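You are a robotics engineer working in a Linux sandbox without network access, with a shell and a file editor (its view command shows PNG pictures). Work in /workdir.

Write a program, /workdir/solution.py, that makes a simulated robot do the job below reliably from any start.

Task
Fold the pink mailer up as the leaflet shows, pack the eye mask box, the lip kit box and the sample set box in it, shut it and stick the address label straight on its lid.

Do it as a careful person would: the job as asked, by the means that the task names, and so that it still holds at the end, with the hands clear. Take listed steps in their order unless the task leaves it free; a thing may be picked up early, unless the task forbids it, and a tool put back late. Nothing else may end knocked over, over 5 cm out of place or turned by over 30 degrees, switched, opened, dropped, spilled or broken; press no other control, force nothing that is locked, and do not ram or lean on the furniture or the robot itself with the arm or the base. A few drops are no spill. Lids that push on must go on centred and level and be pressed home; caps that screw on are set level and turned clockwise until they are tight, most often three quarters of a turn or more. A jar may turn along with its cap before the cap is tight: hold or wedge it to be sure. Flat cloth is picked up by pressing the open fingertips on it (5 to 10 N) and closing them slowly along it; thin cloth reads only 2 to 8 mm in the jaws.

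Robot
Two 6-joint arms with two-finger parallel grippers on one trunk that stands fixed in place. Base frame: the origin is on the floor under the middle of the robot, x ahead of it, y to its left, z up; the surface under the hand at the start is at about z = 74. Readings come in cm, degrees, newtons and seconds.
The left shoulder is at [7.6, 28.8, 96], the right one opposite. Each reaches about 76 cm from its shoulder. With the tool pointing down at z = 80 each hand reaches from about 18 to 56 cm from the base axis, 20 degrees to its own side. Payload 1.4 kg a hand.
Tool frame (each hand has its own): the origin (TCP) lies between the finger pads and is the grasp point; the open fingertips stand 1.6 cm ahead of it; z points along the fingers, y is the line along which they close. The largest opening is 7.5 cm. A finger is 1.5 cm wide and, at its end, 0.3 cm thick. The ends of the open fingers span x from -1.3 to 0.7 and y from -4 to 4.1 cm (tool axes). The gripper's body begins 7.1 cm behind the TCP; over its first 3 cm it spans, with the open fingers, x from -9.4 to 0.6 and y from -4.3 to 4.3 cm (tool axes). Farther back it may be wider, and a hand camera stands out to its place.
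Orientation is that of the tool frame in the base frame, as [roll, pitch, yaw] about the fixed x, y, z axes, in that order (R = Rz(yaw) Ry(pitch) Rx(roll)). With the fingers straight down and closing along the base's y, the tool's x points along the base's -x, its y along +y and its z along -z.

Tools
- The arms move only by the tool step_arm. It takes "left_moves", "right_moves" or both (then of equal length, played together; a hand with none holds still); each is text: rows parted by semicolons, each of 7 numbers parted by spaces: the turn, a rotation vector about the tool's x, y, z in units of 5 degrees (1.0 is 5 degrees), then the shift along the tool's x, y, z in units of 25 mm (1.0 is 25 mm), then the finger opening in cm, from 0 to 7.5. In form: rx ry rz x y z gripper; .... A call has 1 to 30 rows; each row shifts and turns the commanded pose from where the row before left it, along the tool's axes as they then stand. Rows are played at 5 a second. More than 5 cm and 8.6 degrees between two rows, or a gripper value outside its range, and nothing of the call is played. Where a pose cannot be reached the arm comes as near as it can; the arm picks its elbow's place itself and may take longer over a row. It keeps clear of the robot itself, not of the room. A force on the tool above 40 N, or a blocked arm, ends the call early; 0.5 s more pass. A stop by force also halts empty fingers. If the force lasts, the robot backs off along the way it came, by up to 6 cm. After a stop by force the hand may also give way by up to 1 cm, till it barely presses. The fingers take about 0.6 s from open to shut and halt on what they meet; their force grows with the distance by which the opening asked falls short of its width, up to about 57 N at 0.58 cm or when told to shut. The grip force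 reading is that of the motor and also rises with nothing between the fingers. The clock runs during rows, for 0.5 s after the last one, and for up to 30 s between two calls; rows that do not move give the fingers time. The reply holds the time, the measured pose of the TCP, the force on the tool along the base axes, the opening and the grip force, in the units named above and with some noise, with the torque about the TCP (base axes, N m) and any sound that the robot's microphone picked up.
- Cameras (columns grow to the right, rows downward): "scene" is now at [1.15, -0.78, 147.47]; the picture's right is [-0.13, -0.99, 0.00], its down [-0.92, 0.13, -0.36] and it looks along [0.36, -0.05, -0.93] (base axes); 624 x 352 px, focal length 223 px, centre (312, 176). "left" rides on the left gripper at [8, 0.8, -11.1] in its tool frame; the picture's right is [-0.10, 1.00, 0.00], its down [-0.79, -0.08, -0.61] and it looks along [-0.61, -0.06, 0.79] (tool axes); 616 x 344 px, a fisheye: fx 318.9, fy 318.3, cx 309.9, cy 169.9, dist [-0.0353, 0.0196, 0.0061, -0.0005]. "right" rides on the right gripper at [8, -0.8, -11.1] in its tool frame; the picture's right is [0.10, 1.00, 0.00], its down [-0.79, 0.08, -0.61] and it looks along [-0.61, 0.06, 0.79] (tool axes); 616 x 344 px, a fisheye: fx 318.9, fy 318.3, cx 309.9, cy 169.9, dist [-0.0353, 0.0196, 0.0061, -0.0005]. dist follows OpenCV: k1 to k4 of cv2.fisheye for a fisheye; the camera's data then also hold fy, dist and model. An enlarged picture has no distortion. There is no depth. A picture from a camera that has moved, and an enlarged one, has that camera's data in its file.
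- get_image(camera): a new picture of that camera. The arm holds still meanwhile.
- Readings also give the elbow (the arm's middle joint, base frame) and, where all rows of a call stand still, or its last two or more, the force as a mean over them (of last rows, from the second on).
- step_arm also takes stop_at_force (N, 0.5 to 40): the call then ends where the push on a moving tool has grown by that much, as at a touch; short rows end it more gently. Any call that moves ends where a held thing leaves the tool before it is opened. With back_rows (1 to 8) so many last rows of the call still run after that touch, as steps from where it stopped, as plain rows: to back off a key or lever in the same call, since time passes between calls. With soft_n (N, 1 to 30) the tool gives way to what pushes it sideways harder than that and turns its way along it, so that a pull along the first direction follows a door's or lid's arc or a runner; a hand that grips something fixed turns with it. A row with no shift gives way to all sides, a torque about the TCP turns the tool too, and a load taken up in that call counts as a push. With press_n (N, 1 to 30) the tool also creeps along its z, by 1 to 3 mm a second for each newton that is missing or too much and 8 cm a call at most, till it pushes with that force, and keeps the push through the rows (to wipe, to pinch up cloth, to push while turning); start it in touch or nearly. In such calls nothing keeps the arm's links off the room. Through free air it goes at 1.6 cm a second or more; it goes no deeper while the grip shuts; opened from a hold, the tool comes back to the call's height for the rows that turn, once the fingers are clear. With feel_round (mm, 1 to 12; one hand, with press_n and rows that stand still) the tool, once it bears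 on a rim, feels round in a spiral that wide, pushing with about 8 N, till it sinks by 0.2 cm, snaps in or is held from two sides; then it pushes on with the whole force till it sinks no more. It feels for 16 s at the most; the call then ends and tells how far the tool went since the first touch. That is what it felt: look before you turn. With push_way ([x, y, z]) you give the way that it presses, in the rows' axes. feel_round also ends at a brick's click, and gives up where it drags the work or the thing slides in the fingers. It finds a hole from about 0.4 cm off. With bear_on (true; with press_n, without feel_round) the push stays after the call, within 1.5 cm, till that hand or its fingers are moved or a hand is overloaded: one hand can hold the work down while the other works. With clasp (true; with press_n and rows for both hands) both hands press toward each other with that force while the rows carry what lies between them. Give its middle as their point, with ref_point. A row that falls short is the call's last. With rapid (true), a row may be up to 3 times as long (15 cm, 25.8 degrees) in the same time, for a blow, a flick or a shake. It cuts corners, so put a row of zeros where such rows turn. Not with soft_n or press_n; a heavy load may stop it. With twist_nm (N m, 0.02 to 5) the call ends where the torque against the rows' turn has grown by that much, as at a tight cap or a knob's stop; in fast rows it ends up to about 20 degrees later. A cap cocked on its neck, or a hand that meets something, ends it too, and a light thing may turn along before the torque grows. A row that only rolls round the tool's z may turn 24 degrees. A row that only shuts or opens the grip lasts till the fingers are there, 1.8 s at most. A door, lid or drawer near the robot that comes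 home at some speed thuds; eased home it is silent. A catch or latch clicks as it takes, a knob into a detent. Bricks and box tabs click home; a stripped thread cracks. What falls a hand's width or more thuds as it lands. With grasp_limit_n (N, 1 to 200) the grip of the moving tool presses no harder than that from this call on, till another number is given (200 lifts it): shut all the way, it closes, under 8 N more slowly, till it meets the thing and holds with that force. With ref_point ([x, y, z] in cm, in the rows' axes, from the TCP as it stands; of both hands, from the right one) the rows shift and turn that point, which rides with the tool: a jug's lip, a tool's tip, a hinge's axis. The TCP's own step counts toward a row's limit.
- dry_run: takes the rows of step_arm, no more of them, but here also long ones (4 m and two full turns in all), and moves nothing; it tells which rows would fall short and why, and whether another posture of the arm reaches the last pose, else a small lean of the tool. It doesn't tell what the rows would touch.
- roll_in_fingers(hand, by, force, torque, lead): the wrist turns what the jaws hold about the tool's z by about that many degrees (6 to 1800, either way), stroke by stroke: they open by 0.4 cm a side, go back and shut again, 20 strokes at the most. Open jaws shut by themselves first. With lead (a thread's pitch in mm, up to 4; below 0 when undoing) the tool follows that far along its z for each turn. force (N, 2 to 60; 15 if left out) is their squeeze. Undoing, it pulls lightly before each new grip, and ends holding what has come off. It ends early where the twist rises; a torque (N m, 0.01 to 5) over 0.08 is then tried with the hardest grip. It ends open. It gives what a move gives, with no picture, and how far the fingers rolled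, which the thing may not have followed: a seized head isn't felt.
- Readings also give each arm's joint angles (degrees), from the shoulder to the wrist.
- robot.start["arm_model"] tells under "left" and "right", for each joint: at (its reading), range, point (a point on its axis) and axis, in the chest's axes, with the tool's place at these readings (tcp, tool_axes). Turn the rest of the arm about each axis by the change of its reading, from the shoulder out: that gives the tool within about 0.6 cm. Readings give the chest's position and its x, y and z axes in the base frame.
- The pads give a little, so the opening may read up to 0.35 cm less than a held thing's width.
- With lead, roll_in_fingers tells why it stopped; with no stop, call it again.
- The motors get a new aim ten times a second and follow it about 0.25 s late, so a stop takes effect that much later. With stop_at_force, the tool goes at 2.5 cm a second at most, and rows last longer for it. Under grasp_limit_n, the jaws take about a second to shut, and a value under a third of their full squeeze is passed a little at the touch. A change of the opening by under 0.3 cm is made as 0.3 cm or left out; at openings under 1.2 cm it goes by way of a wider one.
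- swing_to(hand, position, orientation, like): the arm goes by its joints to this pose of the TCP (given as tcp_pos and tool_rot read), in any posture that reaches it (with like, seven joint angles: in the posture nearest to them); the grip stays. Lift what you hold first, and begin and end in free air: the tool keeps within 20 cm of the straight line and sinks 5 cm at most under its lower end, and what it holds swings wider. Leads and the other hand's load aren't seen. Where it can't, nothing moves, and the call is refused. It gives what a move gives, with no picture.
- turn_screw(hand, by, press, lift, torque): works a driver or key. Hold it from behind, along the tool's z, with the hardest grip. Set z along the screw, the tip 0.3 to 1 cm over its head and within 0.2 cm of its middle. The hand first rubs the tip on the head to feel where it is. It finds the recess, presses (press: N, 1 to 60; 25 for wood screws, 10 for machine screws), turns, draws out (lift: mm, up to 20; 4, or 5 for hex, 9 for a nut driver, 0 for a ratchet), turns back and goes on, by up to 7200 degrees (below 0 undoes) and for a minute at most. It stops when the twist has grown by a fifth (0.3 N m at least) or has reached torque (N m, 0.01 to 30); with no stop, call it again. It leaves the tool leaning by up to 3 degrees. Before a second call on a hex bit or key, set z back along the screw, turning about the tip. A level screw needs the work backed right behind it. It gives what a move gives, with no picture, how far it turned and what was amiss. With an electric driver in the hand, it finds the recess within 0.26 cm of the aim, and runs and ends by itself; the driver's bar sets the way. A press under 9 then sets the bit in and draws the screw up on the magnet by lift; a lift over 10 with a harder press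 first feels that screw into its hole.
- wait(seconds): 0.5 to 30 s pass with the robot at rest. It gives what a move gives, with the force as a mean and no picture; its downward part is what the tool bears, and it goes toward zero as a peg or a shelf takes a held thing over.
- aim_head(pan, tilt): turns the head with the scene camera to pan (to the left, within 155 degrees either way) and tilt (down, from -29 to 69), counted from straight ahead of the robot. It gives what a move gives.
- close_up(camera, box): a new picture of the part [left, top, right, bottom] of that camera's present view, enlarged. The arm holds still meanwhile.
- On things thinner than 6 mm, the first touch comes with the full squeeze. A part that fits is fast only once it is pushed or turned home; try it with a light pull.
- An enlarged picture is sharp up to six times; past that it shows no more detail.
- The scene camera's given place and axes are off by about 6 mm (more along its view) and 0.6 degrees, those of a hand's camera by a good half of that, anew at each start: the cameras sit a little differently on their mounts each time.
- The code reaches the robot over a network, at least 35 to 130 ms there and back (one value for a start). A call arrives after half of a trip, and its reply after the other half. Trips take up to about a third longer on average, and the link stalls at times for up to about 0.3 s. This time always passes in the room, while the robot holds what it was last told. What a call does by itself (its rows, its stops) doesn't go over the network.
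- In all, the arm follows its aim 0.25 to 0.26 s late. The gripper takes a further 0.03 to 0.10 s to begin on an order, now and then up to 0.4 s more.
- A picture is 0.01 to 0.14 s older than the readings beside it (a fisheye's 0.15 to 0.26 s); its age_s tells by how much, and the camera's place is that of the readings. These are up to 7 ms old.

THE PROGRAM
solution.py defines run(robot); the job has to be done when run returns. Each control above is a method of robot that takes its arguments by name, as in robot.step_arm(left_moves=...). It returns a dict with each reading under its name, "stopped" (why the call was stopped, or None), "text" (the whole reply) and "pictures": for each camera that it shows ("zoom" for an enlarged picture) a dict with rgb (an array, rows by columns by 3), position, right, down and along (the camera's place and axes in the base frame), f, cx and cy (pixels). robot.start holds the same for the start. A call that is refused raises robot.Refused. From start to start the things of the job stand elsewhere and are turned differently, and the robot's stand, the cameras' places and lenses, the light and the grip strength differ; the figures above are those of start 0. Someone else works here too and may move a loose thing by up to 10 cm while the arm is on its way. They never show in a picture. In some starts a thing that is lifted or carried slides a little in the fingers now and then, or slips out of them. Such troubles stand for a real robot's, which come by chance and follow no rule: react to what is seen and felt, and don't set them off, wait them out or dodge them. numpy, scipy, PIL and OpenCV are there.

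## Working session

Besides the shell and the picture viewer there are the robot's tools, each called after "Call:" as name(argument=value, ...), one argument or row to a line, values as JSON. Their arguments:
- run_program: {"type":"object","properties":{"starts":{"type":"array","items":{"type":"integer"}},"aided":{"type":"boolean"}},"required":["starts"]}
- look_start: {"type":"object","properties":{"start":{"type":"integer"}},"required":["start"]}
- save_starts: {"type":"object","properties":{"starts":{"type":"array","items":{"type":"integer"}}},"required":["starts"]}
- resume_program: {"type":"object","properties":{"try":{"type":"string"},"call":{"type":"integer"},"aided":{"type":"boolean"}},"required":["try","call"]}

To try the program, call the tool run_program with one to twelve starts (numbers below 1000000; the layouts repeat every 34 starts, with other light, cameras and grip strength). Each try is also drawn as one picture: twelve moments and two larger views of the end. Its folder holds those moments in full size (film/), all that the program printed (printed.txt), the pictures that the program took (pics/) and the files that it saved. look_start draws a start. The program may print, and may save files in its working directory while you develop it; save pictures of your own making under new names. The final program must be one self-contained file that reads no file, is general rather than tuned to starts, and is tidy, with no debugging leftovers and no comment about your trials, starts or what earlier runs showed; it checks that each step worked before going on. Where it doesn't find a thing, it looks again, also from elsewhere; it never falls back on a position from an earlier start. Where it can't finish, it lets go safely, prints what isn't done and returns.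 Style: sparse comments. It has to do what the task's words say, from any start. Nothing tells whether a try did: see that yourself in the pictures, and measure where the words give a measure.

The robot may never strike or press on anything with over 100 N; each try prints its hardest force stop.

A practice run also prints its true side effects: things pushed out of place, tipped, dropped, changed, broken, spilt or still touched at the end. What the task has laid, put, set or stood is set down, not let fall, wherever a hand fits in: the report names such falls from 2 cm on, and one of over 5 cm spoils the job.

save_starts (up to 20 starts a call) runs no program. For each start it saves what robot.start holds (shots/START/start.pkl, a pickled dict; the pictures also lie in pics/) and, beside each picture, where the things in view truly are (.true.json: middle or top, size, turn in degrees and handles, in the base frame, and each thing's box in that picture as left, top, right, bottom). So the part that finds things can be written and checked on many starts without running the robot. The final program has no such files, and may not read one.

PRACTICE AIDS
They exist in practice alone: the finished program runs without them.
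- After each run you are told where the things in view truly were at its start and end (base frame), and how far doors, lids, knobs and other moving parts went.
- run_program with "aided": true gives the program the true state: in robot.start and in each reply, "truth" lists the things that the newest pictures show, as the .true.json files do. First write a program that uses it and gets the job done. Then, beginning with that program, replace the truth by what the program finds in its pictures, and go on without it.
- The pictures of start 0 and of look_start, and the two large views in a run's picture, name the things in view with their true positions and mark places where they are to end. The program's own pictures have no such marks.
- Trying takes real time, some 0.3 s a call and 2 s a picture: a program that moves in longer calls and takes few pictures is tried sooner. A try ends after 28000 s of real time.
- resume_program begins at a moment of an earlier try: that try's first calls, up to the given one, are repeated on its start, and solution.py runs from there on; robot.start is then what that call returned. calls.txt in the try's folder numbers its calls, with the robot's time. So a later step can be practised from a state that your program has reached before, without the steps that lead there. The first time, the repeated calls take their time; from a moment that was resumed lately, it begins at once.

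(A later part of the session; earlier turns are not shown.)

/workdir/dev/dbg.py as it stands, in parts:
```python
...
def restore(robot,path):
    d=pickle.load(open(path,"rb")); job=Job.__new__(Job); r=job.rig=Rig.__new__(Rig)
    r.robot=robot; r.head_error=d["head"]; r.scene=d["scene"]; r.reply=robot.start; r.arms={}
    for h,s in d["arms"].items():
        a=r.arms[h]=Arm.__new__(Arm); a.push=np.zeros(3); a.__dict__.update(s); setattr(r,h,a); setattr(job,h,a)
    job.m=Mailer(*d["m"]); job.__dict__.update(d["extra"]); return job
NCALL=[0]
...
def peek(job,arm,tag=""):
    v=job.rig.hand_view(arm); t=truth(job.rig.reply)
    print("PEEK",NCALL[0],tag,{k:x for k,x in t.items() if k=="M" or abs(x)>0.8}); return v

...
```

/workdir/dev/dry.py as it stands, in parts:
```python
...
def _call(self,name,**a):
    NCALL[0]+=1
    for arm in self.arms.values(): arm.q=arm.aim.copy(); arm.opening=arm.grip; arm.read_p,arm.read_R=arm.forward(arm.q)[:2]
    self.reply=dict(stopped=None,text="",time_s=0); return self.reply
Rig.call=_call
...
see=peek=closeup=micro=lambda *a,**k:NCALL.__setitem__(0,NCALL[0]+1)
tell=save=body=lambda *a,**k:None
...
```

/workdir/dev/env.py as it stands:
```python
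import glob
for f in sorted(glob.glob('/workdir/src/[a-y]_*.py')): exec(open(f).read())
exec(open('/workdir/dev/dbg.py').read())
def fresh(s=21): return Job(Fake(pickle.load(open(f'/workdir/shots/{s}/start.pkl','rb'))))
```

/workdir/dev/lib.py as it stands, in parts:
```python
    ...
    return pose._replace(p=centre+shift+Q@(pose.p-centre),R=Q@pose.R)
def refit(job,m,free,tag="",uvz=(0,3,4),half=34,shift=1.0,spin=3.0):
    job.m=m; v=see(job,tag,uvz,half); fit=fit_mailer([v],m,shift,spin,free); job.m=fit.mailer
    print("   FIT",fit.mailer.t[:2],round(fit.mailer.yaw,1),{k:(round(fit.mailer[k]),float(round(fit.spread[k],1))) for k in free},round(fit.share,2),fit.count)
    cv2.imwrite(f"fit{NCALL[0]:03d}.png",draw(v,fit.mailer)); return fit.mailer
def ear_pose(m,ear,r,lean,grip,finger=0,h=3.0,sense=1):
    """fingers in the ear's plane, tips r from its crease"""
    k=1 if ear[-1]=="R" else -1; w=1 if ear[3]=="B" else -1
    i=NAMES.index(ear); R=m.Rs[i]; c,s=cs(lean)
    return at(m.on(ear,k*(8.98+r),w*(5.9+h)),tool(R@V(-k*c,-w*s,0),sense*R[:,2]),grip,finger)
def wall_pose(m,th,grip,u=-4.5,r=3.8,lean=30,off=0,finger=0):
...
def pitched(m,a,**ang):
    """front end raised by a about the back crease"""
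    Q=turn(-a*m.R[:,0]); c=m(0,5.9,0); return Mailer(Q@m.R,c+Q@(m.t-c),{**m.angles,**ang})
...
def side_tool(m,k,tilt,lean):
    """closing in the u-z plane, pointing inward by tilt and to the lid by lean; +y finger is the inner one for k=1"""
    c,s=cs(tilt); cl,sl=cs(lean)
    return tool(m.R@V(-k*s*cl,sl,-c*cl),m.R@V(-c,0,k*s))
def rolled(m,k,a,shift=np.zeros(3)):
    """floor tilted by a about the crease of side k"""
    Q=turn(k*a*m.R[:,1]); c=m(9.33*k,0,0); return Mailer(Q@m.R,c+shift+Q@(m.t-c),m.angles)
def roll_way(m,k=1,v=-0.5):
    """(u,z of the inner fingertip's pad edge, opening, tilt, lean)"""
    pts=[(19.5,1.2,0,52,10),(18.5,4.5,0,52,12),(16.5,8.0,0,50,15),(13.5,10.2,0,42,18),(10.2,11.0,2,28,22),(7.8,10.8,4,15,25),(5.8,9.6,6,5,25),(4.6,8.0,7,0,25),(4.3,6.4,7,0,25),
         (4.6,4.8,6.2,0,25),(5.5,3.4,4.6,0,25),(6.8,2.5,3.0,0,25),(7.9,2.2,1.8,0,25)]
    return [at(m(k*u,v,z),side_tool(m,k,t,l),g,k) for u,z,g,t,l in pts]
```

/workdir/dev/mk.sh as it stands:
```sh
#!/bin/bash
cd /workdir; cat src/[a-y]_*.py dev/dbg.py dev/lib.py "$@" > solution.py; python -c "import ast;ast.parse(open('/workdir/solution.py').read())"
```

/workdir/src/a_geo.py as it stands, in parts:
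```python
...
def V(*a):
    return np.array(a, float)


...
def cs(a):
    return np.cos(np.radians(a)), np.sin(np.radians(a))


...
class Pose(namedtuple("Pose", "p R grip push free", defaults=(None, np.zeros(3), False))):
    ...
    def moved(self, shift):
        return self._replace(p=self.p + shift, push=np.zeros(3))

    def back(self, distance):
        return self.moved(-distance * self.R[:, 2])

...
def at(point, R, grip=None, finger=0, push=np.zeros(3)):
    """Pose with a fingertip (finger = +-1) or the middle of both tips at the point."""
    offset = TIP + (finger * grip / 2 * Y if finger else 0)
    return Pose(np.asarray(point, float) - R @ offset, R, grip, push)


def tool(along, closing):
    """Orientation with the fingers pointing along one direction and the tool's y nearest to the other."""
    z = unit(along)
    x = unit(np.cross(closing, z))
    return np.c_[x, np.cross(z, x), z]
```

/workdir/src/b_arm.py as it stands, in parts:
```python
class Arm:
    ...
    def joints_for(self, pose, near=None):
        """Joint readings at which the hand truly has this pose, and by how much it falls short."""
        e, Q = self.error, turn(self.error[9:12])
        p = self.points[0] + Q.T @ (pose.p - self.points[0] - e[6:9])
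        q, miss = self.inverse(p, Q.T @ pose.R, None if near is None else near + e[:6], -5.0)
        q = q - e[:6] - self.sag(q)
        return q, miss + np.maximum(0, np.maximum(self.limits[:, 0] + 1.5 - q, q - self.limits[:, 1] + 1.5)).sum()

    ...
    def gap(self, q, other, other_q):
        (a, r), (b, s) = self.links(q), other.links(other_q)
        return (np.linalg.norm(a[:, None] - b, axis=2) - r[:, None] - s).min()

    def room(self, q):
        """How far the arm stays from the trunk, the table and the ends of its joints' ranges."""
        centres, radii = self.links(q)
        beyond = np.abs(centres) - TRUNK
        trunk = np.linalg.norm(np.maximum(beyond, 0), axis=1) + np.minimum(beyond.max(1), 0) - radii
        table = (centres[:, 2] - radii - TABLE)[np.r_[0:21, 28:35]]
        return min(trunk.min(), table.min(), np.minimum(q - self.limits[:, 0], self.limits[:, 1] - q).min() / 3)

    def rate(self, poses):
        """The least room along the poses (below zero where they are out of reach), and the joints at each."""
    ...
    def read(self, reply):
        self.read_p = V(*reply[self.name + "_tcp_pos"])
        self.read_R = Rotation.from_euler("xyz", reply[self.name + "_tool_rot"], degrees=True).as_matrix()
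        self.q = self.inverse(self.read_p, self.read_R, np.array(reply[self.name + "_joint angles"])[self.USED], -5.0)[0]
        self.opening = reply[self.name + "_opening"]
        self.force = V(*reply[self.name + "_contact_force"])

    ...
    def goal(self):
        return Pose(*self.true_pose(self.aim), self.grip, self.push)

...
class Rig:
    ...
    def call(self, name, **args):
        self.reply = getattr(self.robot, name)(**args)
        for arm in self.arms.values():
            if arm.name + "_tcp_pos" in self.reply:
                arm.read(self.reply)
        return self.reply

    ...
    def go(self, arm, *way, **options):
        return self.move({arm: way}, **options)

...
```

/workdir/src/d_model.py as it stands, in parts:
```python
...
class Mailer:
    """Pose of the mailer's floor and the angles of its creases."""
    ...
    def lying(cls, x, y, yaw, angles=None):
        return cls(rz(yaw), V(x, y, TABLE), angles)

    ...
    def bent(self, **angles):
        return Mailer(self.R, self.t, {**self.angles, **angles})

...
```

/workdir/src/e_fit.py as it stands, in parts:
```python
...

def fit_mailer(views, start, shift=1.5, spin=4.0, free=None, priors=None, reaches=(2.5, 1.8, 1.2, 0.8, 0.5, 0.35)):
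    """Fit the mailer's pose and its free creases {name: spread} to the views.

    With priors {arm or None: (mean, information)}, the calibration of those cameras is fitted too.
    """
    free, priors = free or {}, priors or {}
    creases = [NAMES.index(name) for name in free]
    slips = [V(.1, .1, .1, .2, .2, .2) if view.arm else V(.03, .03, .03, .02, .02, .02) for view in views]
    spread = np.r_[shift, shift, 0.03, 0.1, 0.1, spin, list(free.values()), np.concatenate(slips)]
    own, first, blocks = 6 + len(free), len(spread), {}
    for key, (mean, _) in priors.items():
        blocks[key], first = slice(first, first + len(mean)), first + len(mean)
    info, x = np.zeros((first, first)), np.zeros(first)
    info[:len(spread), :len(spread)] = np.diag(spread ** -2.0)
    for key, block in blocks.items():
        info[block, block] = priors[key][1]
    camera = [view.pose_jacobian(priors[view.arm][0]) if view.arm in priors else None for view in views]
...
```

Call:
resume_program(
  try="037_start4",
  call=56,
  aided=true,
)

```text
start 4: the program ran to its end; ended at 285 s after 14 calls; force stops 0; side effects: parcel back is still touched; parcel right back ear is still touched; parcel right dust is still touched; picture: runs/042_start4/film.png
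truly, at the start (base frame, cm): pink mailer middle [36.6, -5.0, 74.1], turned -91.0 degrees; eye mask box middle [46.0, -43.1, 74.8], turned -52.0 degrees; pink mailer inside top [37.0, -5.0, 74.3], turned -91.0 degrees; lip kit box middle [29.1, -38.5, 74.8], turned -45.0 degrees; sample set box middle [51.3, -26.4, 74.8], turned 76.0 degrees; address label middle [39.3, 32.5, 81.5], turned -111.0 degrees; pink mailer right inner wall middle [36.3, -24.4, 74.1], turned to 0.0 degrees (shut 90.0, open 0.0); label feeder middle [42.6, 31.2, 77.7], turned -111.0 degrees; pink mailer right wall top middle [36.4, -21.0, 74.1], turned to 0.0 degrees (shut 90.0, open 0.0); pink mailer right front ear middle [27.5, -16.5, 74.1], turned to -0.0 degrees (shut 90.0, open 0.0); pink mailer right outer wall middle [36.4, -17.5, 74.1], turned to -0.0 degrees (shut 90.0, open 0.0); pink mailer right back ear middle [45.4, -16.8, 74.1], turned to 0.0 degrees (shut 90.0, open 0.0); pink mailer front wall middle [27.6, -4.9, 74.1], turned to 0.0 degrees (shut 90.0, open 0.0); pink mailer left inner wall middle [37.0, 14.4, 74.1], turned to 0.0 degrees (shut 90.0, open 0.0); mailer leaflet middle [63.4, 36.2, 87.3], turned -90.0 degrees; pink mailer left wall top middle [36.9, 11.0, 74.1], turned to 0.0 degrees (shut 90.0, open 0.0)
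truly, at the end (base frame, cm): pink mailer middle [36.2, 1.7, 74.1], turned -76.0 degrees; pink mailer inside top [36.6, 1.8, 74.3], turned -76.0 degrees; lip kit box middle [29.1, -38.5, 74.8], turned -45.0 degrees; sample set box middle [51.3, -26.4, 74.8], turned 76.0 degrees; pink mailer right back ear middle [42.7, -8.6, 76.3], turned to -6.4 degrees (shut 90.0, open 0.0); pink mailer back wall middle [39.6, 2.6, 76.1], turned to 141.6 degrees (shut 90.0, open 0.0); pink mailer right outer wall middle [39.3, -10.4, 74.1], turned to 0.0 degrees (shut 90.0, open 0.0); pink mailer right wall top middle [40.2, -13.7, 74.2], turned to 1.2 degrees (shut 90.0, open 0.0); pink mailer right inner wall middle [41.0, -17.1, 74.3], turned to 0.7 degrees (shut 90.0, open 0.0); pink mailer lid middle [33.1, 1.0, 82.0], turned to -5.3 degrees (shut 90.0, open 0.0); pink mailer right lid wing middle [36.2, -9.0, 82.7], turned to -20.3 degrees (shut 90.0, open 0.0); pink mailer right front ear middle [30.5, -11.7, 74.3], turned to 1.2 degrees (shut 90.0, open 0.0); pink mailer left back ear middle [37.1, 13.9, 76.4], turned to -11.7 degrees (shut 90.0, open 0.0); pink mailer front wall middle [27.5, -0.5, 74.2], turned to 1.3 degrees (shut 90.0, open 0.0); pink mailer left lid wing middle [30.5, 11.2, 82.1], turned to 0.2 degrees (shut 90.0, open 0.0); pink mailer left outer wall middle [33.2, 13.9, 74.2], turned to 0.2 degrees (shut 90.0, open 0.0)
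truly, parts that move: pink mailer right inner wall turns from 90 (shut) to 0 (open) degrees: 0 at the start, 0 to 0.7 on the way, 0.7 at the end; pink mailer right wall top turns from 90 (shut) to 0 (open) degrees: 0 at the start, 0 to 1.2 on the way, 1.2 at the end; pink mailer right front ear turns from 90 (shut) to 0 (open) degrees: -0 at the start, -0 to 1.3 on the way, 1.2 at the end; pink mailer right outer wall turns from 90 (shut) to 0 (open) degrees: -0 at the start, -1.3 to -0 on the way, 0 at the end; pink mailer right back ear turns from 90 (shut) to 0 (open) degrees: 0 at the start, -6.4 to 13.8 on the way, -6.4 at the end; pink mailer front wall turns from 90 (shut) to 0 (open) degrees: 0 at the start, 0 to 1.6 on the way, 1.3 at the end; pink mailer left inner wall turns from 90 (shut) to 0 (open) degrees: 0 at the start, 0 to 0 on the way, 0 at the end; pink mailer left wall top turns from 90 (shut) to 0 (open) degrees: 0 at the start, 0 to 0 on the way, 0 at the end
SEE 58  {'M': ([38.3, 1.6, 74.6], -79.0, 3), 'earBR': 1.4, 'outerR': -1.3, 'topR': 1.2, 'wingR': -20.3, 'earFR': 1.2, 'back': 136.3, 'lid': -3.9, 'front': 1.3}
   FIT [37.73  1.22] -78.3 {'back': (133, 3.9), 'wingR': (0, 10.0), 'lid': (0, 4.0)} 0.42 105
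SEE 61  {'M': ([38.3, 1.6, 74.4], -79.0, 2), 'back': 136.8, 'topR': 1.2, 'lid': -4.5, 'wingR': -20.0, 'earFR': 1.2, 'front': 1.6}
8 [62] left tip [2.06 1.97 3.64] goal [1.99 2.12 4.01] F [0.85 4.62 6.  ] dq [ 0.13  0.59 -0.19 -0.09 -0.21 -0.12] open 0.0
 [62] right tip [12.44  2.45  2.67] goal [12.72  2.82  2.46] F [0.71 0.47 5.5 ] dq [-0.01 -0.3   0.42 -0.28 -1.15  1.42] open 0.23
SEE 63  {'M': ([38.1, 1.5, 74.2], -80.0, 0), 'back': 137.6, 'topR': 1.2, 'lid': -4.6, 'wingR': -20.3, 'earFR': 1.2, 'front': 1.3, 'earBL': -4.3}
14 [64] left tip [1.95 1.75 3.44] goal [1.99 1.99 3.88] F [ 0.86  8.1  10.4 ] dq [ 0.07  0.78 -0.38  0.37 -0.42 -0.24] open 0.0
 [64] right tip [12.45  2.44  2.63] goal [12.72  2.79  2.42] F [ 2.45 -0.5   9.3 ] dq [-0.05 -0.13  0.41 -0.68 -1.24  1.88] open 0.26
SEE 65  {'M': ([38.0, 1.5, 74.1], -80.0, 0), 'earBR': -2.1, 'back': 139.0, 'topR': 1.2, 'lid': -4.7, 'wingR': -20.8, 'earFR': 1.2, 'front': 1.3, 'earBL': -6.3}
20 [66] left tip [1.68 1.44 3.02] goal [1.99 1.79 3.67] F [ 1.53  9.39 16.1 ] dq [-0.02  0.99 -0.23  0.63 -0.5  -0.48] open 0.0
 [66] right tip [12.43  2.46  2.62] goal [12.71  2.75  2.38] F [ 0.84 -0.89 12.9 ] dq [-0.1   0.09  0.34 -1.14 -1.48  2.09] open 0.3
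SEE 67  {'M': ([38.0, 1.5, 74.1], -80.0, 0), 'earBR': -5.4, 'back': 141.1, 'topR': 1.2, 'lid': -5.0, 'wingR': -21.2, 'earFR': 1.2, 'front': 1.3, 'earBL': -9.9}
27 [68] left tip [0.9  0.65 2.12] goal [1.99 1.62 3.45] F [ 0.84 11.47 21.4 ] dq [-0.05  1.57  0.43  1.45 -0.68 -0.57] open 0.0
 [68] right tip [11.68  1.66  2.59] goal [12.69  2.7   2.33] F [ 2.76 -0.98 13.5 ] dq [ 0.25 -0.03  0.53 -0.2  -3.58  3.01] open 0.33
SEE 69  {'M': ([36.2, 1.7, 74.1], -76.0, 0), 'earBR': -6.4, 'back': 141.6, 'topR': 1.2, 'lid': -5.3, 'wingR': -20.3, 'earFR': 1.2, 'earBL': -11.7, 'front': 1.3}
PEEK 70  {'M': ([36.2, 1.7, 74.1], -76.0, 0), 'earBR': -6.4, 'back': 141.6, 'topR': 1.2, 'lid': -5.3, 'wingR': -20.3, 'earFR': 1.2, 'earBL': -11.7, 'front': 1.3}
```

```bash
cd /workdir
python - <<'EOF'
s=open('/workdir/src/e_fit.py').read()
s=s.replace('free=None, priors=None, reaches','free=None, priors=None, lift=0.0,\n               reaches').replace('spread = np.r_[shift, shift, 0.03, 0.1, 0.1, spin,','spread = np.r_[shift, shift, 0.03 + lift, 0.1 + 4 * lift, 0.1 + 4 * lift, spin,')
open('/workdir/src/e_fit.py','w').write(s)
s=open('/workdir/dev/lib.py').read()
s=s.replace('shift=1.0,spin=3.0):','shift=1.0,spin=3.0,lift=0,more=()):').replace('fit_mailer([v],m,shift,spin,free)','fit_mailer([v,*more],m,shift,spin,free,lift=lift)').replace('fit.mailer.t[:2],round(fit.mailer.yaw,1)','fit.mailer.t,round(fit.mailer.yaw,1),"tilt",round(np.degrees(np.arccos(fit.mailer.R[2,2])))')
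s=s.replace('sense*R[:,2]),grip,finger)','k*w*sense*R[:,2]),grip,finger)')
open('/workdir/dev/lib.py','w').write(s)
EOF
cat > dev/t.py <<'EOF'
exec(open('/workdir/dev/env.py').read()); exec(open('/workdir/dev/lib.py').read())
job=fresh(4); L,Rt=job.left,job.right
m=Mailer.lying(39,1,-93).bent(back=90)
qr=Rt.joints_for(roll_way(m)[9])[0]
for sense in (1,-1):
  for e in (0,15,30,45,60):
    row=[]
    for a in (0,15,30,45):
        al=m.R@V(cs(e)[0]*cs(a)[0],cs(e)[0]*cs(a)[1],-cs(e)[1])
        P=at(m(-11,5.9,13.4),tool(al,sense*m.R[:,1]),5); r,q=L.rate([P.back(6),P]); row.append(f"{r:5.1f}/{L.gap(q[1],Rt,qr):4.1f}")
    print(sense,e,row,"cam z",round(P.R[2,0],2))
for yaw in (-105,-95,-85,-75):
  print(yaw,[round(L.rate([ear_pose(Mailer.lying(39,1,yaw).bent(front=th),"earFL",2.4,30,0,h=3.0)])[0],1) for th in (45,60,90,120,135,145)],
     [round(L.rate([ear_pose(pitched(Mailer.lying(39,1,yaw),p),"earFL",2.4,30,0,h=3.0).back(b)])[0],1) for p in (20,28,36) for b in (0,6)])
EOF
python dev/t.py
```

```text
1 0 ['-28.1/14.9', '  0.0/14.6', '-10.2/14.6', '-16.5/14.7'] cam z -1.0
1 15 [' -4.0/14.6', '  4.7/14.6', '  7.5/14.0', '  5.5/12.1'] cam z -0.94
1 30 ['  7.0/14.2', ' 10.0/13.2', ' 11.9/11.8', ' 10.0/ 9.8'] cam z -0.77
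1 45 ['  7.9/11.7', ' 14.6/10.8', ' 16.3/ 9.5', ' 15.8/ 7.8'] cam z -0.58
1 60 ['  6.8/ 9.0', ' 11.3/ 8.3', ' 14.9/ 7.3', ' 17.4/ 6.0'] cam z -0.38
-1 0 ['-29.7/15.7', '-32.3/15.4', '-32.3/14.9', '-41.6/16.8'] cam z 1.0
-1 15 ['  2.9/14.6', ' -9.0/14.5', '-16.6/13.8', '-18.8/13.6'] cam z 0.94
-1 30 ['  7.7/14.6', '  3.6/14.6', ' -8.3/14.6', '-10.8/12.3'] cam z 0.77
-1 45 ['  8.6/14.6', '  5.6/14.1', '  2.6/12.4', '  0.9/10.0'] cam z 0.58
-1 60 ['  7.5/11.7', '  5.9/10.7', '  4.5/ 9.3', '  3.5/ 7.6'] cam z 0.38
-105 [np.float64(0.4), np.float64(0.8), np.float64(1.3), np.float64(1.0), np.float64(-14.5), np.float64(-23.3)] [np.float64(-2.1), np.float64(-29.3), np.float64(1.9), np.float64(-23.5), np.float64(1.7), np.float64(-19.4)]
-95 [np.float64(-2.5), np.float64(0.8), np.float64(1.2), np.float64(0.9), np.float64(0.6), np.float64(-9.6)] [np.float64(-51.2), np.float64(-17.6), np.float64(-17.8), np.float64(-1.7), np.float64(1.3), np.float64(1.2)]
-85 [np.float64(-37.4), np.float64(-1.0), np.float64(1.1), np.float64(0.8), np.float64(0.5), np.float64(0.2)] [np.float64(-51.6), np.float64(-77.0), np.float64(-62.9), np.float64(-51.9), np.float64(-22.5), np.float64(-19.6)]
-75 [np.float64(-49.9), np.float64(-21.3), np.float64(1.1), np.float64(0.8), np.float64(0.4), np.float64(0.1)] [np.float64(-58.2), np.float64(-60.7), np.float64(-89.1), np.float64(-62.4), np.float64(-33.2), np.float64(-84.5)]
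```

```bash
cd /workdir && cat > dev/t.py <<'EOF'
exec(open('/workdir/dev/env.py').read()); exec(open('/workdir/dev/lib.py').read())
job=fresh(4); L,Rt=job.left,job.right
print(L.limits.T)
for x,y,yaw in ((39,1,-105),(39,1,-115),(36,-2,-110),(42,-2,-110)):
  m=Mailer.lying(x,y,yaw)
  for p in (28,36,44):
    mp=pitched(m,p); P=ear_pose(mp,"earFL",2.4,30,0,h=3.0); q0=L.joints_for(ear_pose(m.bent(front=90),"earFL",2.4,30,0,h=3.0))[0]
    q,ms=L.joints_for(P,q0); q2,ms2=L.joints_for(P.back(6),q)
    r,qr=Rt.rate([ear_pose(m.bent(back=66-p,earBR=25),"earBR",2.4,30,0,h=3.0)])
    print(x,y,yaw,p,q.round(),round(ms,1),round(L.room(q),1),q2.round(),round(ms2,1),"R",round(r,1),qr[0].round())
EOF
python dev/t.py
```

```text
[[-148.  -88.    2.  -88.    2. -118.]
 [ 173.  118.  175.   88.  178.  118.]]
39 1 -105 28 [   0.   34.  160.  -56.   18. -112.] 0.0 1.9 [ -15.   23.  149.   18.   14. -123.] 21.8 R 5.8 [  6.  47. 100.  20.  37. -12.]
39 1 -105 36 [   2.   22.  154.  -29.   20. -113.] 0.0 1.7 [ -12.   17.  143.   25.   17. -123.] 17.7 R 4.7 [  5.  53.  90.  32.  34. -13.]
39 1 -105 44 [   3.   16.  145.   -8.   23. -112.] 0.0 1.9 [  -9.   15.  135.   34.   20. -123.] 14.4 R 3.5 [  5.  60.  79.  44.  32. -14.]
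39 1 -115 28 [  -3.   33.  137.   12.   13. -123.] 18.9 -1.7 [ -14.   33.  125.   62.   18. -123.] 32.9 R 5.7 [  6.  39. 119.  -1.  40.   2.]
39 1 -115 36 [  -1.   29.  131.   22.   17. -123.] 16.3 -1.7 [ -11.   30.  120.   62.   20. -123.] 27.5 R 4.6 [  4.  44. 111.   8.  36.   2.]
39 1 -115 44 [   1.   27.  123.   32.   20. -123.] 14.0 -1.7 [  -9.   29.  113.   65.   23. -123.] 23.0 R 3.3 [  3.  50. 103.  18.  32.   1.]
36 -2 -110 28 [   6.   35.  161.  -59.   19. -111.] 0.0 1.7 [  -9.   23.  150.   15.   14. -123.] 21.2 R 5.6 [  2.  39. 117.  11.  38. -11.]
36 -2 -110 36 [   7.   21.  155.  -31.   21. -111.] 0.0 2.2 [  -7.   17.  145.   23.   17. -123.] 17.2 R 4.6 [  1.  45. 109.  22.  34. -13.]
36 -2 -110 44 [   8.   16.  146.  -10.   23. -111.] 0.0 2.4 [  -4.   14.  136.   32.   20. -123.] 14.0 R 3.3 [ -0.  51. 100.  33.  32. -14.]
42 -2 -110 28 [   5.   36.  146.  -42.   18. -114.] 0.0 1.4 [  -7.   29.  137.   14.   13. -123.] 18.4 R 5.8 [  1.  47.  99.  21.  37. -12.]
42 -2 -110 36 [   6.   28.  139.  -19.   20. -115.] 0.0 1.0 [  -5.   25.  131.   24.   17. -123.] 15.6 R 4.7 [  0.  54.  89.  32.  34. -13.]
42 -2 -110 44 [   7.   25.  130.    0.   22. -115.] 0.0 1.1 [  -3.   24.  122.   35.   20. -123.] 13.3 R 3.5 [ -0.  61.  78.  45.  32. -14.]
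```

```bash
cd /workdir && cat > dev/e.py <<'EOF'
def run(robot):
    job=restore(robot,"/workdir/runs/040_start4/rolled.pkl"); NCALL[0]=116; rig=job.rig; m=job.m
    L,Rt=job.left,job.right
    rig.go(L,L.goal.moved(-2.2*Z),speed=1); see(job,"down",uvz=(6,0,3),half=20)
    def P(u,z,g): return at(m(u,0,z),side_tool(m,1,0,25),g,1)
    rig.call("wait",seconds=10); see(job,"wait",uvz=(6,0,3),half=20)
    rig.go(Rt,P(5.0,4.0,4.8),P(5.2,3.0,4.4),P(6.2,2.6,3.2),speed=1); tell(job,Rt,"again",1); see(job,uvz=(6,0,3),half=20)
    for g in (2.2,1.2,0):
        rig.go(Rt,P(9.3-g,2.6,g),P(9.3-g,2.6,g),P(9.3-g,2.6,g)); tell(job,Rt,g,1); print(rig.reply["right_gripper_force"]); peek(job,Rt)
        rig.call("wait",seconds=8); tell(job,Rt,g,1); peek(job,Rt)
EOF
dev/mk.sh dev/e.py && python dev/dry.py | tail -5
```

```text
Traceback (most recent call last):
  File "/workdir/dev/dry.py", line 32, in <module>
    run(Dry()); print("dry ok",NCALL[0])
    ~~~^^^^^^^
  File "<string>", line 915, in run
KeyError: 'right_gripper_force'
```

```bash
cd /workdir && sed -i 's/self.reply=dict(stopped=None,text="",time_s=0)/self.reply=dict(stopped=None,text="",time_s=0,right_gripper_force=0,left_gripper_force=0)/' dev/dry.py && python dev/dry.py | tail -5
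```

```text
0
0
0
dry ok 134
```

Call:
resume_program(
  try="040_start4",
  call=116,
  aided=true,
)

```text
start 4: the program ran to its end; ended at 414 s after 19 calls; force stops 0; side effects: parcel front is still touched; parcel right side is still touched; parcel right inner is still touched; picture: runs/043_start4/film.png
truly, at the start (base frame, cm): pink mailer middle [36.6, -5.0, 74.1], turned -91.0 degrees; eye mask box middle [46.0, -43.1, 74.8], turned -52.0 degrees; pink mailer inside top [37.0, -5.0, 74.3], turned -91.0 degrees; lip kit box middle [29.1, -38.5, 74.8], turned -45.0 degrees; sample set box middle [51.3, -26.4, 74.8], turned 76.0 degrees; address label middle [39.3, 32.5, 81.5], turned -111.0 degrees; pink mailer right inner wall middle [36.3, -24.4, 74.1], turned to 0.0 degrees (shut 90.0, open 0.0); label feeder middle [42.6, 31.2, 77.7], turned -111.0 degrees; pink mailer right wall top middle [36.4, -21.0, 74.1], turned to 0.0 degrees (shut 90.0, open 0.0); pink mailer right front ear middle [27.5, -16.5, 74.1], turned to -0.0 degrees (shut 90.0, open 0.0); pink mailer right outer wall middle [36.4, -17.5, 74.1], turned to -0.0 degrees (shut 90.0, open 0.0); pink mailer right back ear middle [45.4, -16.8, 74.1], turned to 0.0 degrees (shut 90.0, open 0.0); pink mailer front wall middle [27.6, -4.9, 74.1], turned to 0.0 degrees (shut 90.0, open 0.0); pink mailer left inner wall middle [37.0, 14.4, 74.1], turned to 0.0 degrees (shut 90.0, open 0.0); mailer leaflet middle [63.4, 36.2, 87.3], turned -90.0 degrees; pink mailer left wall top middle [36.9, 11.0, 74.1], turned to 0.0 degrees (shut 90.0, open 0.0)
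truly, at the end (base frame, cm): pink mailer middle [42.9, -0.7, 74.3], turned -93.0 degrees; eye mask box middle [46.0, -43.1, 74.8], turned -52.0 degrees; pink mailer inside top [43.3, -0.7, 74.4], turned -93.0 degrees; lip kit box middle [29.1, -38.5, 74.8], turned -45.0 degrees; sample set box middle [51.3, -26.4, 74.8], turned 76.0 degrees; address label middle [39.3, 32.5, 81.5], turned -111.0 degrees; pink mailer right inner wall middle [42.5, -9.4, 77.8], turned to 121.3 degrees (shut 90.0, open 0.0); pink mailer right outer wall middle [42.5, -10.0, 77.4], turned to 90.4 degrees (shut 90.0, open 0.0); pink mailer right wall top middle [42.5, -9.7, 80.7], turned to 58.2 degrees (shut 90.0, open 0.0); pink mailer right back ear middle [46.2, -9.9, 77.5], turned to 90.0 degrees (shut 90.0, open 0.0); pink mailer right front ear middle [39.2, -9.5, 77.2], turned to 89.9 degrees (shut 90.0, open 0.0); pink mailer left front ear middle [37.8, 11.2, 77.4], turned to 1.1 degrees (shut 90.0, open 0.0); pink mailer front wall middle [37.1, -0.4, 77.5], turned to 90.8 degrees (shut 90.0, open 0.0); pink mailer left outer wall middle [43.7, 11.8, 74.4], turned to 0.7 degrees (shut 90.0, open 0.0); pink mailer right lid wing middle [50.6, -11.7, 86.0], turned to -9.9 degrees (shut 90.0, open 0.0); pink mailer back wall middle [49.3, -1.1, 77.3], turned to 81.8 degrees (shut 90.0, open 0.0)
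truly, parts that move: pink mailer right inner wall turns from 90 (shut) to 0 (open) degrees: 0 at the start, 0 to 122.4 on the way, 121.3 at the end; pink mailer right wall top turns from 90 (shut) to 0 (open) degrees: 0 at the start, 0 to 58.6 on the way, 58.2 at the end; pink mailer right front ear turns from 90 (shut) to 0 (open) degrees: -0 at the start, -0 to 108.1 on the way, 89.9 at the end; pink mailer right outer wall turns from 90 (shut) to 0 (open) degrees: -0 at the start, -0 to 92.5 on the way, 90.4 at the end; pink mailer right back ear turns from 90 (shut) to 0 (open) degrees: 0 at the start, 0 to 104.6 on the way, 90 at the end; pink mailer front wall turns from 90 (shut) to 0 (open) degrees: 0 at the start, 0 to 90.9 on the way, 90.8 at the end; pink mailer left inner wall turns from 90 (shut) to 0 (open) degrees: 0 at the start, -0.8 to 0 on the way, -0.6 at the end; pink mailer left wall top turns from 90 (shut) to 0 (open) degrees: 0 at the start, -0.7 to 0 on the way, -0.5 at the end
, 74.3], -93.0, 1), 'topR': 41.7, 'innerR': 114.5, 'outerR': 89.5, 'earBR': 89.4, 'earFR': 89.5, 'earFL': 1.2, 'front': 90.4, 'wingR': -9.9, 'back': 78.7}
again [121] right tip [6.05 0.48 3.59] goal [ 6.22 -0.01  2.59] F [0.16 0.61 0.3 ] dq [ 0.19 -1.68  0.7  -1.2   0.82 -1.09] open 3.2
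SEE 122  {'M': ([42.8, -0.8, 74.3], -93.0, 1), 'innerR': 102.4, 'outerR': 89.9, 'topR': 44.7, 'earFR': 89.6, 'earBR': 91.0, 'earFL': 1.2, 'front': 90.5, 'back': 79.2, 'wingR': -9.9}
   NOTE 123 stopped in row 3 (right hand): the held thing left the tool; the commanded pose is now the measured one
2.2 [124] right tip [7.17 0.62 3.44] goal [ 7.12 -0.01  2.59] F [ 0.82 -1.55  3.3 ] dq [-0.28 -1.1  -0.12 -0.24  0.5  -0.28] open 2.08
5.9
PEEK 125  {'M': ([42.9, -0.8, 74.3], -93.0, 1), 'innerR': 114.1, 'outerR': 89.6, 'topR': 47.0, 'earBR': 89.5, 'earFR': 89.5, 'earFL': 1.2, 'front': 90.4, 'back': 79.7, 'wingR': -9.9}
2.2 [126] right tip [7.19 0.58 3.44] goal [ 7.12 -0.01  2.59] F [ 2.41 -1.43  1.8 ] dq [-0.21 -1.1  -0.13 -0.19  0.52 -0.39] open 2.01
PEEK 127  {'M': ([42.9, -0.8, 74.3], -93.0, 1), 'innerR': 115.0, 'outerR': 89.7, 'topR': 47.2, 'earBR': 89.5, 'earFR': 89.5, 'earFL': 1.2, 'front': 90.4, 'back': 80.7, 'wingR': -9.9}
1.2 [128] right tip [7.97 0.67 3.35] goal [ 8.12 -0.01  2.59] F [-0.75  0.65  1.5 ] dq [-0.23 -0.66 -0.7   0.05  0.24 -0.44] open 1.16
6.1
PEEK 129  {'M': ([42.9, -0.7, 74.3], -93.0, 1), 'innerR': 122.3, 'outerR': 90.4, 'topR': 52.1, 'earBR': 89.9, 'earFR': 90.0, 'earFL': 1.2, 'front': 90.7, 'back': 81.0, 'wingR': -9.9}
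1.2 [130] right tip [8.03 0.68 3.34] goal [ 8.12 -0.01  2.59] F [1.12 1.08 1.3 ] dq [-0.3  -0.63 -0.77  0.17  0.16 -0.48] open 1.09
PEEK 131  {'M': ([42.9, -0.7, 74.3], -93.0, 1), 'innerR': 121.1, 'outerR': 90.4, 'topR': 54.6, 'earBR': 89.9, 'earFR': 90.0, 'earFL': 1.2, 'front': 90.7, 'back': 81.5, 'wingR': -9.9}
0 [132] right tip [8.3  0.67 3.33] goal [ 9.32 -0.01  2.59] F [-1.27  0.91  0.8 ] dq [ 0.29 -0.5  -0.79 -0.43  0.31 -0.26] open 0.82
40.8
PEEK 133  {'M': ([42.9, -0.7, 74.3], -93.0, 1), 'innerR': 122.0, 'outerR': 90.5, 'topR': 57.5, 'earBR': 90.0, 'earFR': 89.9, 'earFL': 1.2, 'front': 90.7, 'wingR': -9.9, 'back': 81.6}
0 [134] right tip [8.3  0.66 3.32] goal [ 9.32 -0.01  2.59] F [-1.87  0.97  1.9 ] dq [ 0.28 -0.51 -0.75 -0.48  0.27 -0.35] open 0.82
PEEK 135  {'M': ([42.9, -0.7, 74.3], -93.0, 1), 'innerR': 121.3, 'outerR': 90.4, 'topR': 58.2, 'earBR': 90.0, 'earFR': 89.9, 'earFL': 1.1, 'front': 90.8, 'wingR': -9.9, 'back': 81.8}
```

```bash
cd /workdir && ls dev src runs | head -100
```

```text
dev:
base.py
body.py
calfit.pkl
clear.py
dbg.py
draw.py
dry.py
e.py
e034.py
e035.py
e1.py
env.py
fit.py
geo.py
last.sh
lib.py
mk.sh
model.py
mont.py
t.py
t2.py
t3.py

runs:
003_start4
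004_start4
005_start4
006_start4
007_start4
008_start4
009_start13
010_start13
011_start13
012_start13
013_start13
014_start4
015_start13
015_start15
016_start21
017_start21
018_start21
019_start21
020_start21
021_start4
022_start4
023_start4
024_start4
025_start4
026_start4
027_start4
028_start4
029_start4
030_start4
031_start4
032_start4
033_start4
034_start4
035_start4
036_start4
037_start4
038_start4
039_start4
040_start4
041_start4
042_start4
043_start4

src:
a_geo.py
b_arm.py
c_view.py
d_model.py
e_fit.py
f_job.py
```

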